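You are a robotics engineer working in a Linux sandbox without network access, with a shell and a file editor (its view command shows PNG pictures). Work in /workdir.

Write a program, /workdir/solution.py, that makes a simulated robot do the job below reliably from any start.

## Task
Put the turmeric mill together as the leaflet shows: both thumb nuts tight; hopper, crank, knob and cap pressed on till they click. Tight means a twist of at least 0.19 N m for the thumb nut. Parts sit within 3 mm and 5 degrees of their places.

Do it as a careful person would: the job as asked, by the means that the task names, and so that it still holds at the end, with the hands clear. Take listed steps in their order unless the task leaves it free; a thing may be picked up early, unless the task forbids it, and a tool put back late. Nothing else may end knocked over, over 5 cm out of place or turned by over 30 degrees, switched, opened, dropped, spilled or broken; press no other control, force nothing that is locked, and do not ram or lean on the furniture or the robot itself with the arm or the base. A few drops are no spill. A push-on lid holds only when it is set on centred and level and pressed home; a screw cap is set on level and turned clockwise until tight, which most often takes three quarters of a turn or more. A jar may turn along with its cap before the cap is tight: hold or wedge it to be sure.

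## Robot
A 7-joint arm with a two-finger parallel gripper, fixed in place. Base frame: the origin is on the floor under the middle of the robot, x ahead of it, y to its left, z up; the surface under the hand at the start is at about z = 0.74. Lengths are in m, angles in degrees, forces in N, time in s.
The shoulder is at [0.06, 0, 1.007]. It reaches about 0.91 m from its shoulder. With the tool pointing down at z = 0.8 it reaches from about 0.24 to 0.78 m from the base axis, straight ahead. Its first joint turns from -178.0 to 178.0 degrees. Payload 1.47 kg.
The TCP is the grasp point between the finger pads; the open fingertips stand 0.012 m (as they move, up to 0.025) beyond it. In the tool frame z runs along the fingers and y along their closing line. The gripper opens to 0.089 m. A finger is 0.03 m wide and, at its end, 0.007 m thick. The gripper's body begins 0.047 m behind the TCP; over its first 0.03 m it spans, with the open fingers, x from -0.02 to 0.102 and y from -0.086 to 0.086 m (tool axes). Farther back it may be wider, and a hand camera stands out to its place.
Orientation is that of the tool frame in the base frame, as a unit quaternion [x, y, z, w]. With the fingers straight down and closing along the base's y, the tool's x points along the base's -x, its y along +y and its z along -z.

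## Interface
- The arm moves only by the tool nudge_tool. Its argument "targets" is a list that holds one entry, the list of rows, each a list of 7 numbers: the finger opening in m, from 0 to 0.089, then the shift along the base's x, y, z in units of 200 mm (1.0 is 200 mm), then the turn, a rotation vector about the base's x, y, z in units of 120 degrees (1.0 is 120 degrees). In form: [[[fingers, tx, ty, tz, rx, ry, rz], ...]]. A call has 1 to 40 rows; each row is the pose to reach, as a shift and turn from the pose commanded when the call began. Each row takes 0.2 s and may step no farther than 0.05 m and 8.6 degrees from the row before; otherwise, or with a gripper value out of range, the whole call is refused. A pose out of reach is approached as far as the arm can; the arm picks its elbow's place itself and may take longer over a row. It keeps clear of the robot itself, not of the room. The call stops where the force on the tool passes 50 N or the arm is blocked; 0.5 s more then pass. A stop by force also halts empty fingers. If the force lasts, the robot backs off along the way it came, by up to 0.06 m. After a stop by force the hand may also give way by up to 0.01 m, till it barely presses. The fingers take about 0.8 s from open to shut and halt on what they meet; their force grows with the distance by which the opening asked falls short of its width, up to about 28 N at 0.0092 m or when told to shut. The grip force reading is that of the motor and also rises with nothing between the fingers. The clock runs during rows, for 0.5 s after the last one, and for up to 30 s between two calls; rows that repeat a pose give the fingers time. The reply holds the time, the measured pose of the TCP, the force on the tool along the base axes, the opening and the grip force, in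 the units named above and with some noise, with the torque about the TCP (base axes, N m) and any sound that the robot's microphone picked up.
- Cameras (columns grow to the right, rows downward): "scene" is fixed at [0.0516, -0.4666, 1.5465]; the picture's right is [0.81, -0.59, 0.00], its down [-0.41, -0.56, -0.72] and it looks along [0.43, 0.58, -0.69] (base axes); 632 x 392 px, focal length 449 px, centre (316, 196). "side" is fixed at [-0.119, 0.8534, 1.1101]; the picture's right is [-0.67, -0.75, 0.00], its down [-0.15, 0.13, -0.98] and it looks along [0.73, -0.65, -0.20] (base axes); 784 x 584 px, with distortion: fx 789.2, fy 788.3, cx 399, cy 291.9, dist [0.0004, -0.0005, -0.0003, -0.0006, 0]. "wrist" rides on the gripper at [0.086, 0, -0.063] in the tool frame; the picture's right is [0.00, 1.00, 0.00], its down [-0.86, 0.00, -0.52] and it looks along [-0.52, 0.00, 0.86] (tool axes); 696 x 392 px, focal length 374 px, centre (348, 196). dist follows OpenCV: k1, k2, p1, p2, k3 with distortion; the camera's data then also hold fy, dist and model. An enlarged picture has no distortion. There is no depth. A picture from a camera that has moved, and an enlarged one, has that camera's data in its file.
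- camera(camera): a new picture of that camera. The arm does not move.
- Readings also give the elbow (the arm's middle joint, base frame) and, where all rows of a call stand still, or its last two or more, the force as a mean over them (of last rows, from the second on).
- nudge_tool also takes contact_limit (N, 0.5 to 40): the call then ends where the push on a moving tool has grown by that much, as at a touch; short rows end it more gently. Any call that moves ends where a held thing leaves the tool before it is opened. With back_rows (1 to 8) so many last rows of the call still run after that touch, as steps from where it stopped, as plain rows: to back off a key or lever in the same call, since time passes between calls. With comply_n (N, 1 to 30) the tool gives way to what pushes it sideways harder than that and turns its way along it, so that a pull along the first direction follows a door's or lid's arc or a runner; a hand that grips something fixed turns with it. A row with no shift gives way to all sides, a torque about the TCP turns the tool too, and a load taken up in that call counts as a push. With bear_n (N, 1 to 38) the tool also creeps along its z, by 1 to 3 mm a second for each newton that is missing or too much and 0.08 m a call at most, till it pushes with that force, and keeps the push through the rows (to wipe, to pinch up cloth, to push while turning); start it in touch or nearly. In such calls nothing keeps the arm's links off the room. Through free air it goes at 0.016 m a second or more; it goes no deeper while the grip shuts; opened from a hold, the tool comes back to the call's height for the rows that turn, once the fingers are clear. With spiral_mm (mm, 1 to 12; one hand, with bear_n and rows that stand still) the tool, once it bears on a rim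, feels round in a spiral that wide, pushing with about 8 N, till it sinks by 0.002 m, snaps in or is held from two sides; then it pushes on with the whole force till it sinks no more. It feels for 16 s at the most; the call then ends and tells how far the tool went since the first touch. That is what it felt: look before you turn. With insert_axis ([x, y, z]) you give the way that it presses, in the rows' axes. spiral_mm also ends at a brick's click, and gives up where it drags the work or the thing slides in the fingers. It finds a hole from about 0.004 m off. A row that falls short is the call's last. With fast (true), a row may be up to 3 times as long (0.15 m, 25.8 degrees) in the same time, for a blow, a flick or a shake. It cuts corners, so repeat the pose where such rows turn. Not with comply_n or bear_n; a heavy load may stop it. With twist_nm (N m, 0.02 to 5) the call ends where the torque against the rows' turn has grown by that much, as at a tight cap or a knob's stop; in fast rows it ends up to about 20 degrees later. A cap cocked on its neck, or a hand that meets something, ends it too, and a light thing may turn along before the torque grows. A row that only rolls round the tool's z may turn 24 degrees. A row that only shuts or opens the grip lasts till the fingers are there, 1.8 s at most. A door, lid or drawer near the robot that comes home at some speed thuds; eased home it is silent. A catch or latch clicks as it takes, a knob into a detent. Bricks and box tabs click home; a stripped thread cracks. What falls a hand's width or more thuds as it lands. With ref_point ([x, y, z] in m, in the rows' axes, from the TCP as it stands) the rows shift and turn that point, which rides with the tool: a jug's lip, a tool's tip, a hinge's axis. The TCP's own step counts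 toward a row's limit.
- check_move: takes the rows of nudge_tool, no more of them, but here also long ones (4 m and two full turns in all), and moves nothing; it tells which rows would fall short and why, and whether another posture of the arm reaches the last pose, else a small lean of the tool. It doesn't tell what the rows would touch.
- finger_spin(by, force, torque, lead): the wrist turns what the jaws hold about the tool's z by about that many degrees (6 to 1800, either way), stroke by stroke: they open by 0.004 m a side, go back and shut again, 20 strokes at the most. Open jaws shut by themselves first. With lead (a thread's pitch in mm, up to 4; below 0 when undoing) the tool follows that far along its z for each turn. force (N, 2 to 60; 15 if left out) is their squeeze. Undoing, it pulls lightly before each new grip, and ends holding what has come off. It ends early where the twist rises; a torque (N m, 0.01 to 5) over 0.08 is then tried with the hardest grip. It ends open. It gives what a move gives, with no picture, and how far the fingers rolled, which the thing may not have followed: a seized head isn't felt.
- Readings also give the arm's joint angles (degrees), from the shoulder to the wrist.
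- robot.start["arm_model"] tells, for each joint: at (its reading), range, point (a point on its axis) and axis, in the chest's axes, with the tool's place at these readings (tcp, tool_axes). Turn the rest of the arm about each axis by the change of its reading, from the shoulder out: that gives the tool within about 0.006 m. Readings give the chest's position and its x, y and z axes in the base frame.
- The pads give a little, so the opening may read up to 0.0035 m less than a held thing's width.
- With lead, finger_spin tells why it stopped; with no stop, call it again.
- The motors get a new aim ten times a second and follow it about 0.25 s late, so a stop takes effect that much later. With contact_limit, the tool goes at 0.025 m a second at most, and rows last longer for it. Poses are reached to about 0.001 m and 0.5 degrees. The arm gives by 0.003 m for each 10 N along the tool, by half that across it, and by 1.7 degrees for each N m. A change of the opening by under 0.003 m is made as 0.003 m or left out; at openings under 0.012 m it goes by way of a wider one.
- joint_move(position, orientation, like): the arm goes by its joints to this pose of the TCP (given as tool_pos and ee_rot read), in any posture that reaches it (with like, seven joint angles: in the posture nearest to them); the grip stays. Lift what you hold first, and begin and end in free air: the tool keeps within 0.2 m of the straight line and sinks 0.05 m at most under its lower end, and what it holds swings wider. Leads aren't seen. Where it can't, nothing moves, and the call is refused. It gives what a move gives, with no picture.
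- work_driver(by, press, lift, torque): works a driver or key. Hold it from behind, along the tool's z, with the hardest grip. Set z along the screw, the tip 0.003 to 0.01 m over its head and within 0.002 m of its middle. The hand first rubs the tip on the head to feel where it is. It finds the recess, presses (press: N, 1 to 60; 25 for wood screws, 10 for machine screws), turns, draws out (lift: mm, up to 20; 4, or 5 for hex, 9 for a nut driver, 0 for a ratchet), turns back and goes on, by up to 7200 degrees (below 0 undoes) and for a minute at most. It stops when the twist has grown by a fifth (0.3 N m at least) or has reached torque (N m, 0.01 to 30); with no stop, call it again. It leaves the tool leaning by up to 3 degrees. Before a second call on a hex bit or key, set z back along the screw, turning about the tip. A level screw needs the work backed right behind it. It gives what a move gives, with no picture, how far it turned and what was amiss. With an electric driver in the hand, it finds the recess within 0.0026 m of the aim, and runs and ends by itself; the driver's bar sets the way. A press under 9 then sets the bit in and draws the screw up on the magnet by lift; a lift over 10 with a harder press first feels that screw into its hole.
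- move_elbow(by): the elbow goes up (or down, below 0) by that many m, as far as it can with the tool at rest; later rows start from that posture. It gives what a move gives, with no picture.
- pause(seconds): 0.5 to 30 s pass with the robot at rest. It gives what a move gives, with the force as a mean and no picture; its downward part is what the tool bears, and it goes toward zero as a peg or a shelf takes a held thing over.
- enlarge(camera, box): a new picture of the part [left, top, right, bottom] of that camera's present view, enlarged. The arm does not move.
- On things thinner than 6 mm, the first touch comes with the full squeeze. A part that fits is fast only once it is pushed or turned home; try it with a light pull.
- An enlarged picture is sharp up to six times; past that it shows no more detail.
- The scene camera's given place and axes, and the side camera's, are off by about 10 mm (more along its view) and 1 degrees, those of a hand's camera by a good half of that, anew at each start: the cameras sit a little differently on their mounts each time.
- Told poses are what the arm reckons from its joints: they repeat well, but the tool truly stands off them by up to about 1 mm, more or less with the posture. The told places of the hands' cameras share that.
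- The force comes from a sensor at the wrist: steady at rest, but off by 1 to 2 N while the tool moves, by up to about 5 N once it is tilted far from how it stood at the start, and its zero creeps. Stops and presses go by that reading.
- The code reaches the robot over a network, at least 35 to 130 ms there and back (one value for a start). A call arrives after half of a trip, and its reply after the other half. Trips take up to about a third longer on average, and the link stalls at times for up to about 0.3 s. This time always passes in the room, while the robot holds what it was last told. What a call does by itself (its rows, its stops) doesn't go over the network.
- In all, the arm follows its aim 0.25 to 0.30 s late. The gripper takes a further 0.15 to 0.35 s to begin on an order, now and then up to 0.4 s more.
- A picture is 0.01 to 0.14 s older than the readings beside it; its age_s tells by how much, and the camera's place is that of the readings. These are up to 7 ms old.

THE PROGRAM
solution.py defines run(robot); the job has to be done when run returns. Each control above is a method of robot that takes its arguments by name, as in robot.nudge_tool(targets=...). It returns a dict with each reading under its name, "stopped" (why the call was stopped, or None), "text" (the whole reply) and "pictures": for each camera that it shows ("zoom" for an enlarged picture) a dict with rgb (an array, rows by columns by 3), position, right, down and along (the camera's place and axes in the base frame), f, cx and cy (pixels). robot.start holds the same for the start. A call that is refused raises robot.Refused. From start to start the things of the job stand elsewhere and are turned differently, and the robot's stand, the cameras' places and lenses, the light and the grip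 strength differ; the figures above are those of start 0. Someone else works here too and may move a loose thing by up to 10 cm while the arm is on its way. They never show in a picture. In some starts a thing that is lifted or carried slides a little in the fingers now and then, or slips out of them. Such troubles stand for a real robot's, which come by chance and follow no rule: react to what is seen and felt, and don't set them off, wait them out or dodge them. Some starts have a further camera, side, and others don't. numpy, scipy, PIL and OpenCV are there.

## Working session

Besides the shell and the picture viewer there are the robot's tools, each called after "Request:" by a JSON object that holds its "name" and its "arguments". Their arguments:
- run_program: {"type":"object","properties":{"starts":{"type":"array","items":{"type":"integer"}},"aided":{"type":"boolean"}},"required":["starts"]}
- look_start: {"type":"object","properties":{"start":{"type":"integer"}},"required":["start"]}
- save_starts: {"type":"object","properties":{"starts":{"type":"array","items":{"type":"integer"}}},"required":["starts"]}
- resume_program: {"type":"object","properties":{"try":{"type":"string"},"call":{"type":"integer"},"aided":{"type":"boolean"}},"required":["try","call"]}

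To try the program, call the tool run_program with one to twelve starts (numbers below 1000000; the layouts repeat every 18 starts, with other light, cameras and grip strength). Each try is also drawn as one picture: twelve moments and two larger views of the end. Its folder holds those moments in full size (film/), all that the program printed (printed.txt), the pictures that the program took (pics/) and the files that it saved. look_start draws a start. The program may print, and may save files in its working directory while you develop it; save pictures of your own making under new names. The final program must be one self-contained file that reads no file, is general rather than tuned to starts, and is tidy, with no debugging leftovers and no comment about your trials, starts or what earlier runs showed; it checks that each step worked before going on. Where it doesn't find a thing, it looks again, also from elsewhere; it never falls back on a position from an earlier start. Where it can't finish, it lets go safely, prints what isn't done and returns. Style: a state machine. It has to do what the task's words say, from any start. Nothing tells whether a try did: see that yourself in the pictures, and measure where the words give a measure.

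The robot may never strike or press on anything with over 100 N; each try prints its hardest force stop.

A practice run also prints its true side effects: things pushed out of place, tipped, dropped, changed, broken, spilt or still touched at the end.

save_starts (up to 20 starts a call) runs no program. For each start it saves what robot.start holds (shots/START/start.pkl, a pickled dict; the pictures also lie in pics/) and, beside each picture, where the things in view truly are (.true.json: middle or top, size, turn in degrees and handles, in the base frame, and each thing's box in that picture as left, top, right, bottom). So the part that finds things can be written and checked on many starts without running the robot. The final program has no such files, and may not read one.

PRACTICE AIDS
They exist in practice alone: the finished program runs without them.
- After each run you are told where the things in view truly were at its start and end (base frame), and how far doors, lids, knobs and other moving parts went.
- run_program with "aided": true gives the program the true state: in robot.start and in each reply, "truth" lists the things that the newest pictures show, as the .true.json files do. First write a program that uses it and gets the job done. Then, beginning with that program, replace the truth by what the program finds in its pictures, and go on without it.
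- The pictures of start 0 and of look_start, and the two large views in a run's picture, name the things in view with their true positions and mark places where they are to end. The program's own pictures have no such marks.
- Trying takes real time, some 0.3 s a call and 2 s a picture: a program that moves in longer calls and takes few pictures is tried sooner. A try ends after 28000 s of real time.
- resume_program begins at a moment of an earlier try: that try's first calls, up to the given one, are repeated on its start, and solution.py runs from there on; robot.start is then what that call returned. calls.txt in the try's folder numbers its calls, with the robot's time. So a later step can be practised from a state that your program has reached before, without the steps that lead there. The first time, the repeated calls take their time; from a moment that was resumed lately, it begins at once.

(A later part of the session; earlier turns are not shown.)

View /tmp/m78.png

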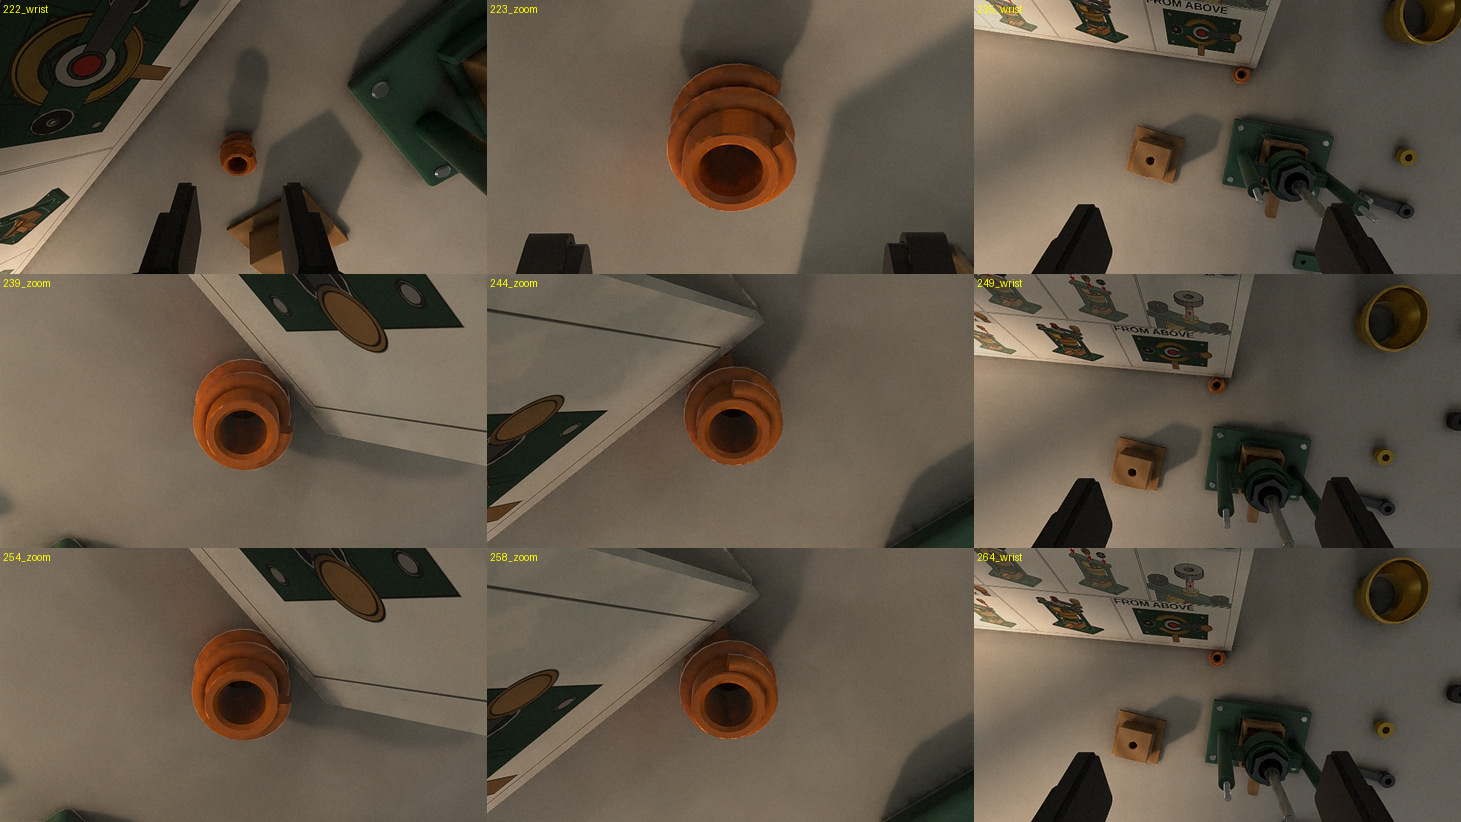

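```bash
cd /workdir && cp solution.py /workdir/dev/solution_047_clean.py && cat dev/x_dev.py dev/x_stop.py dev/build.py dev/t_state.py && cat dev/p6_bench.py
```

```text
import pickle,time,traceback
np.set_printoptions(suppress=True,linewidth=200)
def log(*a):
    s=' '.join(str(np.round(x,2)) if isinstance(x,(np.ndarray,float,np.floating)) else str(x) for x in a); open('log.txt','a').write(s+'\n')
def dump(v): return dict(rgb=v.rgb,position=v.told.p,right=v.told.R[:,0],down=v.told.R[:,1],along=v.told.R[:,2],f=v.f,cx=v.centre[0]+.5,cy=v.centre[1]+.5)
NS=[0]; A=[None]; LAST={}; NCALL=[0]
def snap(name,view,items=()):
    im=(255*(view.rgb/255.)**0.75).astype(np.uint8)
    for sh,pose,*scr in items:
        o=Outline(view,sh,pose,scr[0] if scr else ())
        for u in o.pixels(pose)[0]: cv2.circle(im,(int(round(u[0]*16)),int(round(u[1]*16))),10,(255,0,255),-1,cv2.LINE_AA,4)
    NS[0]+=1; cv2.imwrite(f's{NS[0]:03d}_{name.replace(" ","_")}.jpg',im[:,:,::-1]); return f's{NS[0]:03d}'
def wrapm(cls,name,after=None,before=None):
    f=getattr(cls,name)
    def g(self,*a,**k):
        c=before(self,*a,**k) if before else None
        r=f(self,*a,**k)
        if after: after(self,r,c,*a,**k)
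        return r
    g.__name__=name; setattr(cls,name,g)
def where():
    a=A[0]; p=(a.hand.pose.p if a.hand.part else a.arm.pose.outer([0,0,tip_length(a.arm.width)]))
    return ((a.bench.mill.pose.inner(p) if a.bench.mill else p)/MM).round(1)
def _look(s,v,c,*a,**k):
    LAST['view']=v; NCALL[0]+=1
    LAST.setdefault('views',[]).append((NCALL[0],v.told.p,v.told.R,v.f,v.centre,v.opening))
wrapm(Arm,'look',_look)
def _call(s,r,c,control,aim=None,**k):
    NCALL[0]+=1; x=s.reading; opts={n:v for n,v in k.items() if n in('contact_limit','bear_n','spiral_mm')}
    extra={n:v for n,v in x.items() if n in('heard','fingers rolled')}
    if r or extra or opts or (np.linalg.norm(s.force)>4 and not LAST.get("quiet")): log('   #%d'%NCALL[0],control[:6],*opts.values(),'t',x['time_s'],where(),'F',s.force,'w',round(s.width*1000,1),(r or '')[:60],extra or '')
wrapm(Arm,'call',_call)
for n in 'survey choose search approach set_down lower_in slide_in tighten release check press tick_off inspect recover give_up take_again put_back turn_crank push_scoop'.split():
    def _b(s,n=n):
        if n=='recover' or n=='give_up':
            log('!!',n,s.trouble,'#%d'%NCALL[0],s.arm.reading['time_s'],where()); print('!',int(s.arm.reading['time_s']),s.job.kind.name if s.todo else '',s.trouble[:70])
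        elif n not in('choose','tick_off','release','check'): log(' ' if n!='approach' else '==',n.replace('approach','pick'),s.move.part.kind.name if s.move else '','#%d'%NCALL[0],'t',s.arm.reading['time_s'],*((s.move.part.pose.p.round(3).tolist(),'tilt',round(s.move.part.tilt),'lean',s.move.grip.lean,'cost',s.move.grip.cost,'seat' if s.move.to_seat else s.move.goal.p) if n=='approach' else ()))
        if n in('choose',): savestate(s)
    wrapm(Assembly,n,before=_b)
KINDS={k.name:k for k in [MILL,LEAFLET,HOLDER]+[j.kind for j in JOBS]}
def savestate(s):
    b=s.bench; a=s.arm
    LAST.setdefault('states',{})[NCALL[0]]=dict(things=[(t.kind.name,t.pose.p,t.pose.R,t.score,t.loose) for t in b.things],flags=[(t.studied,t.leaning) for t in b.things],z=b.table_z,shade=b.table_shade,clutter=b.clutter,fallen=[k.name for k in b.fallen],todo=len(s.todo),mount=(a.mount.p,a.mount.R),offset=np.median(a.offsets,0),aim=(a.aim.p,a.aim.R),opening=a.opening,start={n:s.robot.start[n] for n in('arm_model','chest position')})
def _cal(s,r,c): log('mount',s.arm.mount.p/MM,turn_vector(s.arm.mount.R),'mill',s.mill.pose.p/MM,s.mill.pose.yaw,s.mill.score)
wrapm(Bench,'calibrate',_cal)
def _stock(s,r,c,views,**k):
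    new=[t for t in s.things if t not in c]; gone=[t for t in c if t not in s.things]
    f=lambda T:' '.join(f'{t.kind.name[:9]}({t.middle[0]:.2f},{t.middle[1]:.2f}{",T%d"%round(t.tilt) if t.tilt>20 else ""}){t.score:.2f}' for t in T)
    if new or gone: log('  stock +',f(new),'-',f(gone),snap('stock',views[-1],[(t.shape,t.pose) for t in s.things if t.loose]) if views else '')
wrapm(Bench,'take_stock',_stock,lambda s,v,**k:list(s.things))
wrapm(Bench,'find_clutter',lambda s,r,c,v:log('clutter',len(s.clutter),'near',int((s.clutter[:,1]>-.4).sum()),'leaflet',[(t.pose.p.round(3),round(t.score,2)) for t in s.things if t.kind is LEAFLET]))
wrapm(Bench,'follow_leaflet',lambda s,r,c,v:[log('  LEAFLET moved',(t.pose.p-c[0].p)/MM,t.pose.yaw-c[0].yaw) for t in s.things if t.kind is LEAFLET and t.pose is not c[0]],lambda s,v:[t.pose for t in s.things if t.kind is LEAFLET])
wrapm(Bench,'examine',lambda s,r,c,t:log('  found',(t.pose.p-c.p)/MM,turn_vector(t.pose.R@c.R.T).round(1),r,snap(t.kind.name+'_hover',LAST['view'],[(t.shape,t.pose,s.screens([LAST['view']],t))])),lambda s,t:t.pose)
wrapm(Bench,'study',lambda s,r,c,t:log('  study',t.kind.name,'#%d'%NCALL[0],t.middle.round(3).tolist(),'tilt',round(c),'->',round(t.tilt),'LEANING'*int(t.leaning),r,snap(t.kind.name+'_study',LAST['view'],[(t.shape,t.pose,s.screens([LAST['view']],t))])),lambda s,t:t.tilt)
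wrapm(Hand,'regard',lambda s,r,c,*a,**k:log('  inhand',(s.grasp.outer(s.grip.point)-c.outer(s.grip.point))/MM,turn_vector(s.grasp.R@c.R.T).round(1),_fit([LAST['view']],s.part.shape,LAST['view'].tool@s.grasp,(.01,)*6,(.5,),s.bench.screens([LAST['view']]))[1],'' if r else 'ASKEW',where(),snap(s.part.kind.name+'_hand',LAST['view'],[(s.part.shape,LAST['view'].tool@s.grasp,s.bench.screens([LAST['view']]))])),lambda s,*a,**k:s.grasp)
wrapm(Bench,'locate',lambda s,r,c,t,V,rises:log('  measure',t.kind.name,len(V),s.mill.pose.R.T@(r[0].p-t.pose.p)/MM,turn_vector(r[0].R@t.pose.R.T).round(1),r[1],snap(t.kind.name+'_seat',V[-1],[(t.shape,r[0],s.screens(V,t))])))
wrapm(Bench,'follow_crank',lambda s,r,c,t:log('  follow',t.kind.name,r,s.mill.pose.inner(t.pose.p)/MM,t.pose.yaw-s.mill.pose.yaw,snap('follow',LAST['view'],[(t.shape,t.pose)])))
def _pass(s,r,c,rows,*a):
    LAST['tried']=LAST.get('tried',0)+1
    if r: log('  route',LAST.pop('tried'),len(rows),'z',round((rows[len(rows)//3].p[2]-TABLE_Z)*1000),'cpu',time.process_time()-LAST['t0'])
wrapm(Planner,'passable',_pass); wrapm(Planner,'convey',before=lambda s,*a:LAST.update(t0=time.process_time(),tried=0))
wrapm(Planner,'travel',before=lambda s,g,b,p,load=None:load and log('  HIGH carry',LAST.get('tried')))
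_fit=fit
def fit(views,shape,pose,*a,**k):
    r=_fit(views,shape,pose,*a,**k)
    if LAST.get('sight') is not None and shape is not A[0].hand.part.shape: LAST['sight'].append((views[0],shape,r,a[2]))
    return r
def _sight(s,way,c):
    L=LAST.pop('sight'); L=L[:1]+sorted(L[1:],key=lambda x:np.linalg.norm((x[2][0].p-way(185).p)[:2]))[:1]; log('  sight',s.bench.mill.pose.inner(way(s.job.entry).p)/MM,[round(r[1],2) for _,_,r,_ in L],snap(s.job.kind.name+'_sight',L[-1][0],[(L[-1][1],L[-1][2][0],L[-1][3])]))
wrapm(Assembly,'sight',_sight,lambda s:LAST.update(sight=[]))
RESUME=None
def resumed(robot):
    import base64,zlib
    st=pickle.loads(zlib.decompress(base64.b64decode(RESUME)))
    class R:
        start={**st['start'],**robot.start,**{k:v for k,v in robot.camera(camera='wrist').items() if k=='pictures' or k not in robot.start}}
        def __getattr__(s,n): return getattr(robot,n)
    s=Assembly(R()); b=s.bench; a=s.arm; NCALL[0]=st['call']+1
    b.things=[Thing(KINDS[n],Pose(p,R_),sc,lo) for n,p,R_,sc,lo in st['things']]; [(setattr(t,'studied',f[0]),setattr(t,'leaning',f[1])) for t,f in zip(b.things,st.get('flags',()))]; b.mill=b.fitted(MILL); b.surveyed=True; b.table_z=st['z']; b.table_shade=st['shade']; b.clutter=st['clutter']
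    b.fallen={KINDS[n] for n in st['fallen']}; s.todo=JOBS[len(JOBS)-st['todo']:]; b.wanted=Counter([HOLDER]+[j.kind for j in s.todo])
    a.mount.p,a.mount.R=st['mount']; a.offsets=[st['offset']]*5; a.aim=Pose(*st['aim']) if st['exact'] else a.pose; a.opening=st['opening'] if st['exact'] else a.width
    s.survey=s.choose; return s
def run(robot):
    A[0]=s=Assembly(robot) if not RESUME else resumed(robot); t=time.process_time()
    try: s.run()
    except Exception: log(traceback.format_exc()); print(traceback.format_exc()[-300:])
    log('END t',s.arm.reading['time_s'],'cpu',time.process_time()-t,'todo',len(s.todo))
    pickle.dump(dict(states=LAST.get('states'),views=LAST.get('views')),open('state.pkl','wb'))

_tick=Assembly.tick_off
def tick_off(s):
    _tick(s); return None
Assembly.tick_off=tick_off
import glob,sys,re,pickle,base64,zlib
def source(extra=()):
    return ''.join(open(f).read() for f in sorted(glob.glob('/workdir/dev/p[0-9]*_*.py'))+list(extra))
if __name__=='__main__':
    a=sys.argv[1:]; tail=''
    if '--resume' in a:   # --resume runs/NNN_startS CALL : state saved at or before that call
        i=a.index('--resume'); d,n=a[i+1],int(a[i+2]); a=a[:i]
        S=pickle.load(open(d+'/state.pkl','rb'))['states']; k=max(k for k in S if k<=n); st=S[k]; print('state of call',k,'todo',st['todo'])
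        if 'start' not in st:
            s=pickle.load(open('/workdir/shots/0/start.pkl','rb')); st['start']={n:s[n] for n in('arm_model','chest position')}
        st['call']=n; st['exact']=k==n
        tail='\nRESUME=%r\n'%base64.b64encode(zlib.compress(pickle.dumps(st))).decode()
    open('/workdir/solution.py','w').write(source(a)+tail)
# offline: rebuild an Assembly from a saved state
exec(open('/workdir/dev/meas.py').read())
import time,json,glob
class Fk:
    class Refused(Exception): pass
    def __init__(s,n): s.start=pickle.load(open(f'/workdir/shots/0/start.pkl','rb'))
def state(run,call):
    P=pickle.load(open(f'/workdir/runs/{run}/state.pkl','rb')); S=P['states']; k=max(k for k in S if k<=call); st=S[k]
    f=Fk(0); f.start.update(st['start']); s=Assembly(f); b=s.bench; a=s.arm
    b.things=[Thing(KINDS[n],Pose(p,R_),sc,lo) for n,p,R_,sc,lo in st['things']]; b.mill=b.fitted(MILL); b.surveyed=True; b.table_z=st['z']; b.table_shade=st['shade']; b.clutter=st['clutter']
    b.fallen={KINDS[n] for n in st['fallen']}; s.todo=JOBS[len(JOBS)-st['todo']:]; b.wanted=Counter([HOLDER]+[j.kind for j in s.todo])
    a.mount.p,a.mount.R=st['mount']; a.aim=Pose(*st['aim']); s.P=P; s.dir=f'/workdir/runs/{run}'
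    return s
def view(s,call):
    from PIL import Image
    n,p,R,f,c,o=next(v for v in s.P['views'] if v[0]==call)
    for g in sorted(glob.glob(s.dir+'/pics/*.json')):
        j=json.load(open(g))
        if np.allclose(j['position'],p,atol=2e-4) and abs(j['f']-f)<.1 and abs(j['cx']-.5-c[0])<.1:
            return View(dict(j,rgb=np.array(Image.open(g[:-4]+'png').convert('RGB'))),s.arm.mount,o)


# ---------------------------------------------------------------- what is where

# Points of the table that the hand looks at, each with the hand's yaw and lean.
OVERVIEWS = [(0.5, 0.38, -160, 20), (0.76, 0.36, -160, 40), (0.78, 0.03, -180, 40),
             (0.76, -0.28, -200, 40), (0.5, -0.26, -200, 20), (0.5, 0.06, -180, 20)]
OTHER_OVERVIEWS = [(0.42, -0.38, -110, 15), (0.7, -0.42, -110, 25), (0.72, -0.05, -110, 20), (0.44, -0.05, -90, 15),
                   (0.44, 0.18, -270, 15), (0.74, 0.18, -250, 20), (0.66, 0.48, -240, 25), (0.4, 0.48, -240, 15)]


def on_bench(point):
    return 0.2 < point[0] < 1.0 and abs(point[1]) < 0.68


def overlap(a, b):
    """Whether two things would fill the same part of the table."""
    if np.linalg.norm((a.middle - b.middle)[:2]) > a.shape.size + b.shape.size:
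        return False
    plans = [cv2.convexHull(np.float32(thing.points[:, :2] / MM)) for thing in (a, b)]
    return cv2.intersectConvexConvex(*plans)[0] > 0.25 * min(cv2.contourArea(plan) for plan in plans)


class Bench:
    """Keeps track of the mill and of the things around it."""

    LEAST_SCORE = 0.25
    SURE_SCORE = 0.62

    def __init__(self, arm, planner):
        self.arm, self.planner = arm, planner
        self.things = []
        self.mill = None
        self.surveyed = False
        self.table_z = TABLE_Z
        self.table_shade = None
        self.clutter = np.empty((0, 3))
        self.wanted = Counter([HOLDER, *(job.kind for job in JOBS)])
        self.mistaken = []
        self.fallen = set()

    def points(self, *but):
        """Points on everything that the arm has to keep clear of."""
        return np.vstack([self.clutter] + [thing.points for thing in self.things if thing not in but])

    def screens(self, views, *but):
        """What may hide a thing in the views."""
        return [(thing.shape, thing.pose) for thing in self.things
                if thing not in but and any(view.shows(view.project(thing.points[::10])).any() for view in views)]

    def loose(self, kind):
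        """The loose things of a kind, the surest first."""
        return sorted((thing for thing in self.things if thing.kind is kind and thing.loose), key=lambda t: -t.trust)

    def fitted(self, kind):
        return next(thing for thing in self.things if thing.kind is kind and not thing.loose)

    def nearest(self, part):
        """The loose thing of a part's kind that lies where the part lay, or None."""
        return next((thing for thing in self.loose(part.kind) if thing is part or overlap(thing, part)), None)

    def seat(self, job):
        """A part's place on the mill. That of the knob goes round with the crank."""
        if job.kind is KNOB:
            crank = self.fitted(CRANK).pose
            return upright([*crank.outer([PIN_X * MM, 0, 0])[:2], self.table_z + job.seat[2] * MM], self.mill.pose.yaw)
        return self.mill.pose @ Pose(np.array(job.seat) * MM)

    def finder(self, view):
        screens = [(thing.shape, thing.pose) for thing in self.things if not thing.loose]
        return Finder(view, self.table_shade, self.table_z, screens)

    def stand_off(self, point, distance, attitudes, row=-6.0):
        """Takes the empty hand to the first of the attitudes from which it sees a point. Tells if there was one."""
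        boxes, points = hand_boxes(self.arm.opening), self.points()
        for yaw, lean in attitudes:
            tool = self.arm.facing(point, distance, tool_attitude(yaw, lean), row)
            if self.planner.posture(tool, boxes, points, 0.02) is not None:
                self.planner.travel(tool, boxes, points)
                return True
        return False

    def overview(self, stations):
        """Pictures of the table from high up."""
        self.planner.set_fingers(WIDE_OPEN, self.points())
        return [self.arm.look() for x, y, yaw, lean in stations
                if self.stand_off(np.array([x, y, self.table_z]), 0.43, [(yaw, lean), (yaw, lean + 10)], row=0)]

    def survey(self):
        """Finds the mill, the leaflet and the parts, and measures how the hand camera sits."""
        views, found = [], []
        for stations in (OVERVIEWS, OTHER_OVERVIEWS):
            views += self.overview(stations)
            self.table_shade = np.median(np.vstack([shades(view)[60:260:4, 150:550:4].reshape(-1, 3) for view in views]), 0)
            found = [claim for view in views for claim in
                     self.finder(view).search(MILL.shape, MILL.colour, Pose(), range(-146, -33, 8), on_bench)]
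            if any(score > self.LEAST_SCORE for score, _ in found):
                break
< truncated lines 226-301 >
...              yield Thing(kind, pose, score)

    def tilts(self, kind):
        """The tilts with which a kind may rest on the bare table."""
        return kind.tilts if kind in self.fallen else () if kind is SPINDLE else kind.tilts[:1]

    def doubtful(self, claim):
        """Whether a claim lies among clutter, or where a like one has proved wrong."""
        like = [thing.points for thing in self.mistaken if thing.kind is claim.kind and abs(thing.tilt - claim.tilt) < 20]
        return cdist([claim.middle[:2]], np.vstack([self.clutter, *like])[:, :2]).min(initial=1.0) < 0.015

    def confirm(self, thing, finders):
        """Judges a known thing anew. It takes a near view to rule it out; a studied one is left to its edges."""
        finders = [finder for finder in finders
                   if Outline(finder.view, thing.shape, thing.pose, self.screens([finder.view], thing)).share > 0.75]
        if finders:
            score, pose = max((finder.judge(thing.shape, thing.kind.colour, thing.pose, thing.turns) for finder in finders),
                              key=lambda verdict: verdict[0])
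            near = any(finder.view.pixel_size(thing.middle) < 0.7 * MM for finder in finders)
            if score > self.LEAST_SCORE or near and not thing.studied:
                thing.score, thing.pose = score, pose
            else:
                thing.score = min(thing.score, 0.4)

    def agreeing(self, claims, known):
        """The claims that go together best: no two meet, and only the surest may be more than are wanted."""
        worth = {claim: (claim.trust + 0.1 * (claim in known)) ** 3 for claim in claims
                 if claim.score > self.LEAST_SCORE and (claim.leaning or not overlap(claim, self.mill))}

        @lru_cache(maxsize=None)
        def meet(a, b):
            return (a.kind is b.kind or not (a.leaning or b.leaning)) and overlap(a, b)

        def taken(chosen, first, surplus_score):
            for claim in sorted(worth, key=lambda thing: (thing.kind is not first, -worth[thing])):
                surplus = sum(thing.kind is claim.kind for thing in chosen) >= self.wanted[claim.kind]
                if (claim.score > surplus_score or not surplus) and not any(meet(claim, thing) for thing in chosen):
                    chosen.append(claim)
            return chosen

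        choices = [taken([], first, math.inf) for first in (None, *+self.wanted)]
        return taken(max(choices, key=lambda chosen: sum(map(worth.get, chosen))), None, self.SURE_SCORE)

    def take_stock(self, views, picky=True):
        """Brings the loose things up to date."""
        self.follow_leaflet(views)
        finders = [self.finder(view) for view in views]
        known = [thing for thing in self.things if thing.loose and not self.in_holder(thing)]
        spindles = [thing for thing in self.things if self.in_holder(thing)]
        for thing in known:
            self.confirm(thing, finders)
        claims = [claim for finder in finders for kind in +self.wanted
                  for claim in self.claims(finder, kind, self.tilts(kind))
                  if claim.score > self.SURE_SCORE or not (picky and self.doubtful(claim))]
        self.things = [thing for thing in self.things if not thing.loose]
        for thing in self.agreeing(known + claims, known):
            self.things.append(thing)
            self.clutter = self.clutter[cdist(self.clutter[:, :2], thing.points[::8, :2]).min(1) > 0.025]
        if self.wanted[SPINDLE]:
            for holder in self.loose(HOLDER):
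                self.look_into(holder, views, spindles)

    def look_into(self, holder, views, known):
        """Notes the spindle if it stands in the holder."""
        pose, screens = upright(holder.pose.p + 4 * MM * UP), self.screens(views)
        spindle = next((thing for thing in known if thing.pose.gap(pose)[0] < 4 * MM), Thing(SPINDLE, pose, 0))
        scores = [fit([view], SPINDLE.shape, pose, (2, 2, 0, 1, 1, 0), screens=screens)[1] for view in views
                  if Outline(view, SPINDLE.shape, pose, screens).share > 0.65]
        spindle.score = max(scores, default=spindle.score)
        if spindle.score > 0.35:
            self.things.append(spindle)

    def in_holder(self, thing):
        return thing.kind is SPINDLE and thing.loose and thing.tilt < 20 and thing.pose.p[2] > self.table_z + 2 * MM

    def find_clutter(self, views):
        """Marks the room that is taken up by things which are no part of the job."""
        steps = np.arange(0.25, 1.0, 0.012), np.arange(-0.75, 0.75, 0.012), self.table_z + np.arange(0.01, 0.13, 0.02)
        grid = np.stack(np.meshgrid(*steps, indexing="ij"), -1)
        seen, filled = np.zeros(grid.shape[:3], bool), np.ones(grid.shape[:3], bool)
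        for finder in map(self.finder, views):
            odd = np.uint8((finder.strength > 0.25) | (np.abs(finder.contrast) > 0.3))
            odd = widened(cv2.morphologyEx(odd, cv2.MORPH_OPEN, np.ones((3, 3))), 6)
            pixels = finder.view.project(grid)
            shown = finder.view.shows(pixels) & (finder.view.sample(finder.free, pixels) > 0.5)
            seen |= shown
            filled &= ~shown | (finder.view.sample(odd, pixels) > 0)
        filled[:, :, 0] &= seen[:, :, 0]
        points = grid[np.logical_and.accumulate(filled, 2)]
        self.clutter = points[cdist(points[:, :2], self.points()[::8, :2]).min(1) > 0.06]

    def searches(self, point):
        """Yields ever more views: those at hand, of the table about a point from three sides, and of all of it."""
        if point is not None:
            yield []
            self.planner.set_fingers(WIDE_OPEN, self.points())
            point = np.array([point[0], point[1], self.table_z])
            outward = heading(point - self.arm.kinematics.shoulder) - 180
            for side in (0, 80, -80):
                if self.stand_off(point, 0.36, [(outward + side, lean) for lean in (20, 35, 45)]):
                    yield [self.arm.look()]
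        yield self.overview(OVERVIEWS)
        yield self.overview(OTHER_OVERVIEWS)

    def view_of(self, part, side):
        """An enlarged picture of a part on the mill, from the near side, the far side or the front."""
        yaws = sorted((self.mill.pose.yaw + yaw for yaw in (0, 180)),
                      key=lambda yaw: abs(wrap(yaw - tilt_and_yaw(self.arm.aim.R)[1])))
        leans = (15,) if part.kind in (SPACER, CONE_BURR) else (-15, 0) if part.pose.p[2] > self.table_z + 0.13 else (0,)
        attitudes = list(itertools.product((yaws, yaws[::-1], [self.mill.pose.yaw - 90, *yaws])[side], leans))
        if not any(self.stand_off(part.middle, distance, attitudes) for distance in (0.2, 0.26, 0.33)):
            raise Setback(f"the {part.kind.name} cannot be looked at")
        return self.arm.look(part.middle, 1.2 * part.shape.size + 0.03)

    def locate(self, part, views, backs):
        """Fits a part on the mill, from so many mm back on its way in. Returns its pose and support."""
        slack = (3, 3, 3 * (len(views) > 1), 0.5, 0.5, 2 * part.turns)
        out = -self.mill.pose.R[:, 1] if part.kind is SCOOP else UP
        fits = [fit(views, part.shape, part.pose.shifted(back * MM * out), slack, screens=self.screens(views, part),
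                    pivot=np.zeros(3)) for back in backs]
        return max(fits, key=lambda result: result[1] - min(20 * result[0].gap(part.pose)[0], 0.15))

    def measure(self, part, short):
        """Where a part sits on the mill, up to so many mm short of its seat; None if it is not to be made out.

        One view will do if it shows the part in its seat. Otherwise more are taken, which tell its height too.
        """
        views, enough = [self.view_of(part, 0)], min(part.kind.plain, 0.55)
        pose, support = self.locate(part, views, [0])
        if support > enough and pose.gap(part.pose)[0] < 1.5 * MM:
            return pose
        for side in (1, 2):
            views.append(self.view_of(part, side))
            pose, support = self.locate(part, views, np.arange(0, short + 4, 4))
            if support > enough:
                return pose
        return None

    def sway(self, peg, top, load):
        """How far a peg's top stands from its place; nothing if it is not plain to see."""
        view = self.arm.look(top - 0.01 * UP, 0.06)
        screens = [*self.screens([view], self.fitted(peg.owner)), load]
        found = [(0.5, 0, np.zeros(3))]
        for x, y in itertools.product(np.arange(-peg.play, peg.play + 1, 2.5) * MM, repeat=2):
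            pose, support = fit([view], peg.shape, Pose(top + [x, y, 0]), (2, 2, 0, 0, 0, 0), (2, 1.2, 0.7, 0.5), screens)
            if support > 0.5 and Outline(view, peg.shape, pose, screens).share > 0.55:
                found.append((support - 8 * np.linalg.norm(pose.p - top), len(found), pose.p - top))
        return max(found)[2]

    def follow_crank(self, part):
        """Finds where on its circle the crank, or the knob on it, stands. Tells whether it was seen."""
        view, axis = self.view_of(part, 0), self.mill.pose.p
        for angles in (range(-6, 7, 3), range(-45, 46, 3), range(-180, 180, 3)):
            screens = self.screens([view], part, self.fitted(CRANK))
            poses = [part.pose.turned(angle * UP, axis) for angle in angles]
            fits = [fit([view], part.shape, pose, (2, 2, 0, 0, 0, 2 * part.turns), screens=screens) for pose in poses
                    if Outline(view, part.shape, pose, screens).share > 0.5]
            pose, support = max(fits, key=lambda result: result[1], default=(None, 0))
            if support > 0.52:
                part.pose = pose
                return True
            view = self.arm.look()
        return False

    def close_views(self, thing):
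        """Enlarged pictures of a thing on the table, from two sides."""
        outward, views = heading(thing.middle - self.arm.kinematics.shoulder) - 180, []
        self.planner.set_fingers(WIDE_OPEN, self.points())
        for side in (45, -45, 135, -135, 0):
            attitudes = [(outward + side, lean) for lean in (0, 15, 30, 45)]
            if len(views) < 2 and self.stand_off(thing.middle, 0.17 + 1.2 * thing.shape.size, attitudes):
                view = self.arm.look(thing.middle, 1.5 * thing.shape.size + 0.03)
                if Outline(view, thing.shape, thing.pose, self.screens([view], thing)).share > 0.5:
                    views.append(view)
        return views

    def likeliest(self, thing, views, tilts, spins=(0,), free=False):
        """The best fit of a thing near its place, resting on the table or else free: its likeness and pose."""
        shape, screens, fits = thing.shape, self.screens(views, thing), []
        claims = [claim for finder in map(self.finder, views) for claim in self.claims(
            finder, thing.kind, tilts, spins, lambda spot: math.dist(spot, thing.middle) < 0.7 * shape.size + 0.01)]
        if thing.kind is SPINDLE:
            claims += [claim.at(claim.pose @ Pose(2 * shape.middle, turn([180, 0, 0]))) for claim in claims]
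        for claim in (thing, *claims):
            slack = (5, 5, 4, 6, 6, 8) if free else (5, 5, 0.3, 0, 0, 8 * claim.turns)
            pose = fit(views, shape, claim.pose, slack, (6, 4, 3, 3, 2, 1.2, 0.7, 0.5), screens)[0]
            fits.append((likeness(views, shape, pose, screens) if views else 0.0, pose))
        return max(fits, key=lambda result: result[0])

    def settle(self, thing, views):
        """Settles how a fallen part rests: on the table, or leaning on something. Returns its likeness."""
        kind = thing.kind
        merit, thing.pose = self.likeliest(thing, views, kind.tilts)
        any_way = range(0, 181, 10 if kind is SPINDLE else 20), range(0, kind.period or 1, 90)
        for enough, tilts, spins in ((0.6, kind.tilts, (0,)), (0.33, *any_way)):
            if merit < enough and len(views) > 1:
                free, pose = self.likeliest(thing, views, tilts, spins, free=True)
                if free > merit + 0.08:
                    merit, thing.pose = free, pose
        gap = thing.points[:, 2].min() - self.table_z
        thing.pose = thing.pose.shifted(max(-gap, 0) * UP)
        thing.leaning = bool(gap > 3 * MM or min(abs(thing.tilt - tilt) for tilt in kind.tilts) > 4)
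        if not thing.leaning:
            tilt = min(kind.tilts, key=lambda tilt: abs(thing.tilt - tilt))
            R = turn((tilt - thing.tilt) * unit(np.cross(UP, thing.pose.axis))) @ thing.pose.R
            thing.pose = resting(thing.shape, R, np.array([*thing.middle[:2], self.table_z]))
        return merit

    def study(self, thing):
        """Looks closely at what may be a fallen part. Returns its likeness."""
        merit = self.settle(thing, self.close_views(thing))
        thing.score, thing.studied = max(merit, 0.45), True
        return merit

    def trace(self, kind, views):
        """Studies the faint signs of a missing part, which may lie on or against something. Tells if it is found."""
        alike = [thing for thing in self.things if thing.loose and thing.kind.colour == kind.colour and thing.score > 0.5]
        signs = [claim for view in views for claim in self.claims(self.finder(view), kind, range(0, 181, 45))]
        for _ in range(3):
            signs = [sign for sign in signs if sign.score > 0.12 and not any(overlap(sign, thing) for thing in alike)]
            if signs:
                sign = max(signs, key=lambda claim: claim.score - 0.3 * self.doubtful(claim))
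                alike.append(sign.at(sign.pose))
                if self.study(sign) > 0.3:
                    self.things.append(sign)
                    return True
        return False

    def examine(self, thing):
        """Fits a thing at rest in an enlarged picture. Returns the share of its edges that is seen."""
        view = self.arm.look(thing.middle, 1.3 * thing.shape.size + 0.02)
        tip = 2 * self.in_holder(thing)
        thing.pose, support = fit([view], thing.shape, thing.pose, (5, 5, 0.3, tip, tip, 5 * thing.turns),
                                  screens=self.screens([view], thing))
        return support

    def free_spots(self, part, points):
        """Places within easy reach where a part can be put down, the nearest first."""
        lane = self.mill.pose.outer([[0, y, 0] for y in np.arange(-0.16, 0, 0.01)])[:, :2]
        spots = np.array([self.arm.kinematics.shoulder * [1, 1, 0] + self.table_z * UP + reach * level(angle)
                          for reach in np.arange(0.38, 0.62, 0.03) for angle in range(-45, 46, 3)])
        gaps = cdist(spots[:, :2], np.vstack([points[::2, :2], lane])).min(1) - part.shape.size / 2
        order = np.argsort(np.linalg.norm(spots - part.middle, axis=1) - 6 * np.minimum(gaps, 0.07))
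        chosen = []
        for spot in spots[order][gaps[order] > 0.025]:
            if all(np.linalg.norm(spot - other) > 0.06 for other in chosen):
                chosen.append(spot)
        return chosen[:4]
```

```bash
cd /workdir && sed -n 96,170p dev/p6_bench.py; grep -n -i -A8 "LEAFLET = " dev/p2_parts.py; grep -n -A6 "AUGER = " dev/p2_parts.py; sed -n 1,70p dev/p2_parts.py; python3 dev/build.py dev/x_dev.py
```

```text
                     self.finder(view).search(MILL.shape, MILL.colour, Pose(), range(-146, -33, 8), on_bench)]
            if any(score > self.LEAST_SCORE for score, _ in found):
                break
        else:
            raise Setback("the mill is not to be seen")
        self.mill = Thing(MILL, max(found, key=lambda claim: claim[0])[1], loose=False)
        self.things = [self.mill]
        self.find_leaflet(views)
        self.calibrate()
        self.find_leaflet(views)
        self.take_stock(views)
        self.find_clutter(views)
        self.surveyed = True

    def find_leaflet(self, views):
        """The leaflet is known by its picture of the mill from above."""
        self.things = [thing for thing in self.things if thing.kind is not LEAFLET]
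        found = [(0.0, None)]
        for finder in map(self.finder, views):
            for score, pose in finder.search(LEAFLET_PLAN, LEAFLET.colour, LEAFLET_STANCE, range(-138, -41, 8), on_bench):
                if score > 0.1:
                    found.append(fit([finder.view], LEAFLET.shape, pose, (20, 20, 0, 0, 0, 10), (12, 8, 5, 3, 2),
                                     finder.screens)[::-1])
        support, pose = max(found, key=lambda claim: claim[0])
        if support > 0.4:
            self.things.append(Thing(LEAFLET, pose, support, loose=False))

    def follow_leaflet(self, views):
        """Notes it if the leaflet has been pushed a little."""
        for leaflet in [thing for thing in self.things if thing.kind is LEAFLET]:
            shape, was, screens = leaflet.shape, leaflet.pose, self.screens(views, leaflet)
            views = [view for view in views if Outline(view, shape, was, screens).share > 0.3][:2]
            enough = max(fit(views, shape, was, (1, 1, 0, 0, 0, 0), (1,), screens)[1] + 0.15, 0.5)
            if views and enough < 0.7:
                starts = [was.shifted(back * MM * level(was.yaw + 90)).turned(angle * UP)
                          for back in (0, 7, 14, 21) for angle in (-3, -1.5, 0, 1.5, 3)]
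                fits = [fit(views, shape, pose, (10, 10, 0, 0, 0, 3), (5, 4, 3, 2, 1), screens) for pose in starts]
                leaflet.pose = max([(was, enough), *fits], key=lambda result: result[1])[0]

    def calibrate(self):
        """Looks at the mill from all round, and finds the camera's mount with which these views agree."""
        arm, mill, views, sightings = self.arm, self.mill, [], []
        for yaw, lean in ((-90, 0), (-130, 35), (-180, 5), (-230, 35), (-270, 0), (-180, 45)):
            if self.stand_off(mill.pose.outer([0, 0, 0.06]), 0.3, [(yaw, lean), (yaw, lean + 10)]):
                views.append(arm.look())
                finder = Finder(views[-1], self.table_shade, self.table_z)
                found = finder.search(MILL.shape, MILL.colour, Pose(), mill.pose.yaw + np.arange(-3, 4, 3),
                                      lambda point: np.linalg.norm((point - mill.middle)[:2]) < 0.07)
                pose = max(found, key=lambda claim: claim[0], default=(0, mill.pose))[1]
                pose, support = fit(views[-1:], MILL.shape, pose, (10, 10, 10, 1, 1, 2), (6, 5, 4, 3, 2, 1.5, 1, 0.7),
                                    finder.screens)
                if support > 0.45:
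                    sightings.append((views[-1].told, views[-1].camera.inverse() @ pose))
        if len(sightings) < 3:
            raise Setback("the mill is not plain enough in the pictures")

        def placed(x):
            return Pose(x[:3] * MM, turn(x[3:6])), upright(mill.pose.p + x[6:9] * MM, mill.pose.yaw + x[9])

        def misses(x):
            mount, pose = placed(x)
            marks = MILL.shape.hull[::400]
            gaps = [(told @ mount @ seen).outer(marks) - pose.outer(marks) for told, seen in sightings]
            return np.r_[np.ravel(gaps) / MM, x[:3] / 10, x[3:6], x[8] / 2]

        mount, pose = placed(least_squares(misses, np.zeros(10), loss="soft_l1").x)
        arm.mount.p, arm.mount.R = mount.p, mount.R
        mill.pose, mill.score = fit(views, MILL.shape, pose, (2, 2, 1, 0, 0, 1), (2, 1.2, 0.7, 0.5), mount=arm.mount)
        self.table_z = mill.pose.p[2]
        if mill.score < 0.4:
            raise Setback("the views of the mill do not agree")

    def claims(self, finder, kind, tilts, spins=(0,), within=on_bench):
        """Yields every thing of a kind that a view might show with one of these tilts and spins about its axis."""
        for tilt in tilts:
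78:LEAFLET = Kind("leaflet", "green", leaflet_shape())
79-HOLDER = Kind("spindle holder", "wood", Shape(box(-34, 34, -34, 34, 0, 4), box(-21.5, 21.5, -21.5, 21.5, 4, 29.3),
80-                                              bore(6, 4, 29.3)), period=90, tilts=(0,))
81-RING_BURR = Kind("ring burr", "dark", Shape(hexagon(36, 0, 34), bore(13.4, 0, 34)),
82-                 (Hold((0, 0, 29), 36, 7, 90, 60), Hold((0, 0, 24), 41, 7, 0, 60)), period=60, tilts=(0, 90), plain=0.65)
83-SCOOP = Kind("scoop", "wood", Shape(Block(-26.1, -21.2, -30, 30, 0, 33.6, 2), Block(21.2, 26.1, -30, 30, 0, 33.6, 2),
84-                                    Block(-26.1, 26.1, -30, -26, 0, 33.6, 2), Block(-26.1, 26.1, 26, 30, 0, 33.6, 2),
85-                                    Block(-26.1, 26.1, -30, 30, 0, 2.3, 1.1), box(-21.2, 21.2, -26, 26, 2, 2.4),
86-                                    Block(-7.1, 7.1, -72.2, -28, 12.8, 26.9, 3.5)),
94:AUGER = Kind("auger", "orange", Shape(Turned([(0, 7.9), (20, 7.9)]), Turned([(3, 10.5), (16.5, 10.5)]), bore(5.8, 0, 20)),
95-             (Hold((0, 0, 10), 21, 7),), tilts=(0, 90))
96-HOPPER = Kind("hopper", "brass", Shape(Turned([(0, 28), (16.5, 28), (35, 37), (43.7, 37)]),
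97-                                       Turned([(0, 24.9), (16.5, 24.9), (33, 34.1), (43.7, 34.1)], cut=True)),
98-              (Hold((0, 0, 39), 74, 5),), tilts=(0, 74.5, 180))
99-BRIDGE = Kind("bridge", "green", Shape(box(-61.9, 61.9, -12.9, 12.9, 0.2, 9.7), bore(8.25, 0.2, 9.7),
100-                                       bore(3.35, 0.2, 9.7, (-POST_X, 0)), bore(3.35, 0.2, 9.7, (POST_X, 0))),

# ---------------------------------------------------------------- the mill and its parts
# The mill's axes, as the leaflet's reader sees it: x to the right, y to the back, z up from the table.

POST_X = 50
PIN_X = 66


def mill_shape():
    pieces = [box(-68.6, 68.6, -47.4, 47.4, 0.8, 9.8), box(-31, 31, 31.4, 36, 9.8, 21.8),
              Turned([(53.9, 27), (80, 27), (80, 24.5), (87.1, 24.5), (88, 23.6)]),
              hexagon(37, 62, 87.2, cut=True), hexagon(39, 87.9, 88, cut=True),
              bore(5.35, 66.3, 66.4), bore(7.35, 66.3, 66.4)]
    for side in (-1, 1):
        pieces += [Turned([(9.8, 8), (133.6, 8), (133.6, 3), (157, 3), (158, 2)], (side * POST_X, 0)),
                   box(side * 28.8 - 2.1, side * 28.8 + 2.1, -39.5, 31.4, 9.8, 17.3),
                   box(side * 34.5 - 8.5, side * 34.5 + 8.5, -6.8, 6.8, 57, 72.9)]
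        pieces += [Turned([(9.8, 4.1), (10.6, 4.1)], (side * 59.2, y)) for y in (-37.1, 37.1)]
    return Shape(*pieces)


def leaflet_shape():
    shape = Shape(box(-211, 211, 0, 2, 0, 297), box(-202, 202, -0.01, 0, 7.5, 93), *LEAFLET_PLAN.pieces)
    shape.hull = MM * np.array([(x, 0, z) for x in np.linspace(-211, 211, 43) for z in np.linspace(0, 297, 31)])
    return shape


def tube(profile, radius):
    return Shape(Turned(profile), bore(radius, profile[0][0], profile[-1][0]))


@dataclass(frozen=True)
class Hold:
    """Where the jaws take a part (mm): about this point, reaching dip below it, turned by a multiple of step.

    Jaws that come askew by some degrees turn the part to their own line as they shut.
    """
    point: tuple
    width: float
    dip: float
    spin: float = 0
    step: float = 15
    askew: float = 0


@dataclass(frozen=True)
class Kind:
    """A kind of part. The first hold is the one for fitting it; period is the turn after which it looks the same.

    tilts are the angles of its axis from the vertical at which it can rest, the one that it comes in first.
    plain is the least share of its edges that a near picture shows when its pose is right.
    A long part is carried higher by sag (mm), as it can slide that far down in the fingers.
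    A flat bar has two more holds, for when it has rolled onto its edge or its back.
    """
    name: str
    colour: str
    shape: Shape
    holds: tuple = ()
    period: float = 0
    tilts: tuple = (0, 90, 180)
    plain: float = 0.45
    sag: float = 0
    bar_holds: tuple = ()

    def stance(self, tilt, spin):
        return resting(self.shape, turn([0, tilt, 0]) @ turn([0, 0, spin]), np.zeros(3))


def resting(shape, R, spot):
    """The pose of a shape with this attitude whose middle is over a spot of the table."""
```

Request:
{"name": "run_program", "arguments": {"starts": [78]}}

```text
start 78: the program ran to its end; ended at 1508 s after 774 calls; force stops 0; side effects: none; picture: runs/048_start78/film.png
truly, at the start (base frame, m): catch scoop middle [0.456, 0.073, 0.757], turned 59.0 degrees; six-sided ring burr middle [0.629, 0.327, 0.757], turned -42.0 degrees; mill spindle middle [0.644, 0.194, 0.808], turned -97.0 degrees; brass spacer middle [0.703, 0.277, 0.746], turned -159.0 degrees; cone burr middle [0.574, 0.432, 0.753], turned -135.0 degrees; feed auger middle [0.728, 0.164, 0.75], turned -99.0 degrees; bearing bridge middle [0.517, -0.065, 0.745], turned -81.0 degrees; flanged bush middle [0.707, -0.147, 0.749], turned -80.0 degrees; fineness ring middle [0.683, -0.437, 0.745], turned -76.0 degrees; brass hopper middle [0.881, -0.098, 0.762], turned -23.0 degrees; thumb nut middle [0.769, -0.238, 0.747], turned 152.0 degrees; thumb nut middle [0.893, -0.223, 0.747], turned 53.0 degrees; mill crank middle [0.633, -0.145, 0.752], turned 81.0 degrees; crank knob middle [0.709, -0.32, 0.753], turned -29.0 degrees; red spindle cap middle [0.429, -0.164, 0.747], turned -123.0 degrees; spindle holder middle [0.644, 0.194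, 0.755], turned -97.0 degrees
truly, at the end (base frame, m): catch scoop middle [0.646, 0.024, 0.767], turned -90.0 degrees; six-sided ring burr middle [0.668, 0.025, 0.819], turned -30.0 degrees; mill spindle middle [0.668, 0.024, 0.861], turned -21.0 degrees; brass spacer middle [0.668, 0.025, 0.814], turned -110.0 degrees; cone burr middle [0.668, 0.025, 0.833], turned -88.0 degrees; feed auger middle [0.668, 0.024, 0.857], turned -65.0 degrees; bearing bridge middle [0.668, 0.025, 0.879], turned 90.0 degrees; flanged bush middle [0.668, 0.024, 0.884], turned 135.0 degrees; fineness ring middle [0.668, 0.024, 0.898], turned 35.0 degrees; brass hopper middle [0.668, 0.025, 0.842], turned 98.0 degrees; thumb nut middle [0.668, 0.075, 0.891], turned -123.0 degrees; thumb nut middle [0.668, -0.025, 0.891], turned -166.0 degrees; mill crank middle [0.667, -0.008, 0.916], turned -92.0 degrees; crank knob middle [0.666, -0.042, 0.931], turned 179.0 degrees; red spindle cap middle [0.668, 0.024, 0.924], turned -5.0 degrees; spindle holder middle [0.644, 0.194, 0.755], turned -97.0 degrees
! 75 ring burr the ring burr slipped out of the fingers
! 169 scoop the arm was stopped on its way (stopped in row 25: the held thing left
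! 494 bush the arm was stopped on its way (stopped in row 25: the held thing left
! 585 bush the arm was stopped on its way (stopped in row 4: the held thing left 
! 636 bush the arm was stopped on its way (stopped in row 3: the held thing left 
! 680 bush the arm was stopped on its way (stopped in row 3: the held thing left 
! 1060 thumb nut the arm was stopped on its way (stopped in row 19: the held thing left
Not seen in its place at the end: scoop.
```

```bash
cd /workdir && cp dev/solution_047_clean.py solution.py && grep -n -E "leaflet|LEAFLET|!!|study" runs/048_start78/log.txt | cut -c1-200 | head -40; tail -25 runs/048_start78/log.txt | cut -c1-200; cat dev/meas.py | head -20; grep -n "LEAFLET_STANCE =" dev/p2_parts.py
```

```text
4:clutter 2660 near 2486 leaflet [(array([0.773, 0.292, 0.742]), 0.75)]
10:!! recover the ring burr slipped out of the fingers #46 75.6 [-302.1  -37.    56.2]
13:  study ring burr #59 [0.629, 0.329, 0.757] tilt 0 -> 0  0.62 s005
36:!! recover the arm was stopped on its way (stopped in row 25: the held thing left the tool; the commanded pose is now the measured one) #105 169.8 [ -0.1 -75.2  22.4]
39:  study scoop #118 [0.546, 0.029, 0.757] tilt 180 -> 0  0.38 s014
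128:!! recover the arm was stopped on its way (stopped in row 25: the held thing left the tool; the commanded pose is now the measured one) #310 494.3 [  72.3 -126.   207.5]
131:  study bush #349 [0.608, 0.032, 0.755] tilt 0 -> 135 LEANING 0.49 s048
139:!! recover the arm was stopped on its way (stopped in row 4: the held thing left the tool; the commanded pose is now the measured one) #358 585.1 [-22.3 -76.7  59.2]
142:  study bush #379 [0.605, 0.029, 0.749] tilt 0 -> 0  0.33 s050
150:!! recover the arm was stopped on its way (stopped in row 3: the held thing left the tool; the commanded pose is now the measured one) #390 636.6 [-41.3 -98.6  41.1]
153:  study bush #407 [0.605, 0.029, 0.749] tilt 180 -> 180  0.66 s053
161:!! recover the arm was stopped on its way (stopped in row 3: the held thing left the tool; the commanded pose is now the measured one) #418 680.3 [ -2.3 -62.3 117.1]
164:  study bush #439 [0.596, 0.028, 0.749] tilt 0 -> 180  0.6 s056
173:  study bush #462 [0.513, 0.142, 0.751] tilt 90 -> 69  0.53 s059
181:  study bush #484 [0.506, 0.146, 0.749] tilt 0 -> 0  0.28 s062
227:!! recover the arm was stopped on its way (stopped in row 19: the held thing left the tool; the commanded pose is now the measured one) #569 1060.4 [104.3 -95.9 171.1]
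230:  study thumb nut #583 [0.57, -0.081, 0.747] tilt 0 -> 0  0.48 s079
== pick knob #718 t 1431.9 [0.586, -0.268, 0.74] tilt 0 lean 0 cost 0.42 seat
  found [ 0.05 -0.04  0.08] [0. 0. 0.] 0.9 s101
   #725 nudge_ 5 t 1441.2 [292.1 -82.5  17.8] F [0.  0.5 0.2] w 41.6  
  lower_in knob #727 t 1444.2
  route 1 24 z 83 cpu 0.07
  inhand [-0.12 -0.25 -0.  ] [0.  0.1 0. ] 0.87  [ 66.8  -0.  210.6] s102
  sight [ 66.38   0.47 188.08] [0.73, 0.87] s103
   #733 nudge_ 6 t 1452.9 [ 66.5   0.9 173.9] F [0.3 0.2 2. ] w 26.0  
  measure knob 1 [-1.34  0.77  0.  ] [ 0.1  0.1 -0. ] 0.69 s104
  measure knob 2 [-0.15 -0.18  2.19] [ 0.2  0.  -0. ] 0.68 s105
  press knob #742 t 1463.7
   #746 nudge_ 3 t 1470.2 [ 66.4  -1.  211.1] F [ 0.4  0.1 -0.2] w 0.0  
   #747 nudge_ t 1471.8 [ 66.8  -1.7 210.3] F [ 0.1 -0.5  6.2] w 0.0  
   #748 nudge_ t 1473.0 [ 67.1  -2.3 210. ] F [ 0.6 -0.7  9.2] w 0.0  
   #749 nudge_ t 1474.2 [ 66.8  -2.7 209.8] F [ 0.4 -0.9 12. ] w 0.0  
   #750 nudge_ t 1475.4 [ 66.7  -2.9 209.5] F [ 0.3 -1.  14. ] w 0.0  
   #751 nudge_ t 1476.6 [ 67.9  -3.1 208.5] F [ 1.  -1.7 17. ] w 0.0  {'heard': 'snap'}
  measure knob 1 [ 1.14 -1.68  0.  ] [ 0.3  0.2 -0. ] 0.9 s106
  measure knob 2 [ 0.6  -1.67  0.67] [ 0.2  0.2 -0. ] 0.68 s107
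  inspect knob #759 t 1486.4
  follow knob True [ 66.87  -1.2  172.  ] 90.0 s108
  measure scoop 1 [ 0.84 -0.15  0.  ] [ 0.1  0.  -1.1] 0.44 s109
  measure scoop 2 [ 0.5  -0.52  0.95] [ 0.   0.2 -0.2] 0.39 s110
  measure scoop 3 [ 0.35 -3.88  2.68] [-0.1  0.1  0. ] 0.53 s111
END t 1508.1 cpu 147.74 todo 0
import sys,pickle; sys.path.insert(0,'/workdir/dev')
import build; exec(build.source())
def overlay(view,items,scale=1):
    im=cv2.resize(view.rgb,None,fx=scale,fy=scale,interpolation=cv2.INTER_CUBIC)
    im=(255*(im/255.)**0.7).astype(np.uint8)
    for sh,pose,*scr in items:
        o=Outline(view,sh,pose,scr[0] if scr else ())
        for u in (o.pixels(pose)[0]+.5)*scale-.5: cv2.circle(im,(int(round(u[0]*16)),int(round(u[1]*16))),12,(255,0,255),-1,cv2.LINE_AA,4)
    return im
def save(name,ims,cols):
    H=max(i.shape[0] for i in ims);W=max(i.shape[1] for i in ims)
    M=np.zeros((H*((len(ims)+cols-1)//cols),W*cols,3),np.uint8)
    for k,i in enumerate(ims): M[k//cols*H:k//cols*H+i.shape[0],k%cols*W:k%cols*W+i.shape[1]]=i
    cv2.imwrite('/workdir/pics/'+name+'.png',M[:,:,::-1])
def tri(views,pix):
    A=np.zeros((3,3));b=np.zeros(3)
    for v,u in zip(views,pix):
        d=unit(v.rays(np.array(u)));M=np.eye(3)-np.outer(d,d);A+=M;b+=M@v.camera.p
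    X=np.linalg.solve(A,b);return X,[np.round(v.project(X)-u,1) for v,u in zip(views,pix)]
def alledges(sh,eye,step):
77:LEAFLET_STANCE = Pose([0, 0, 2 * MM], turn([-30, 0, 0]))
```

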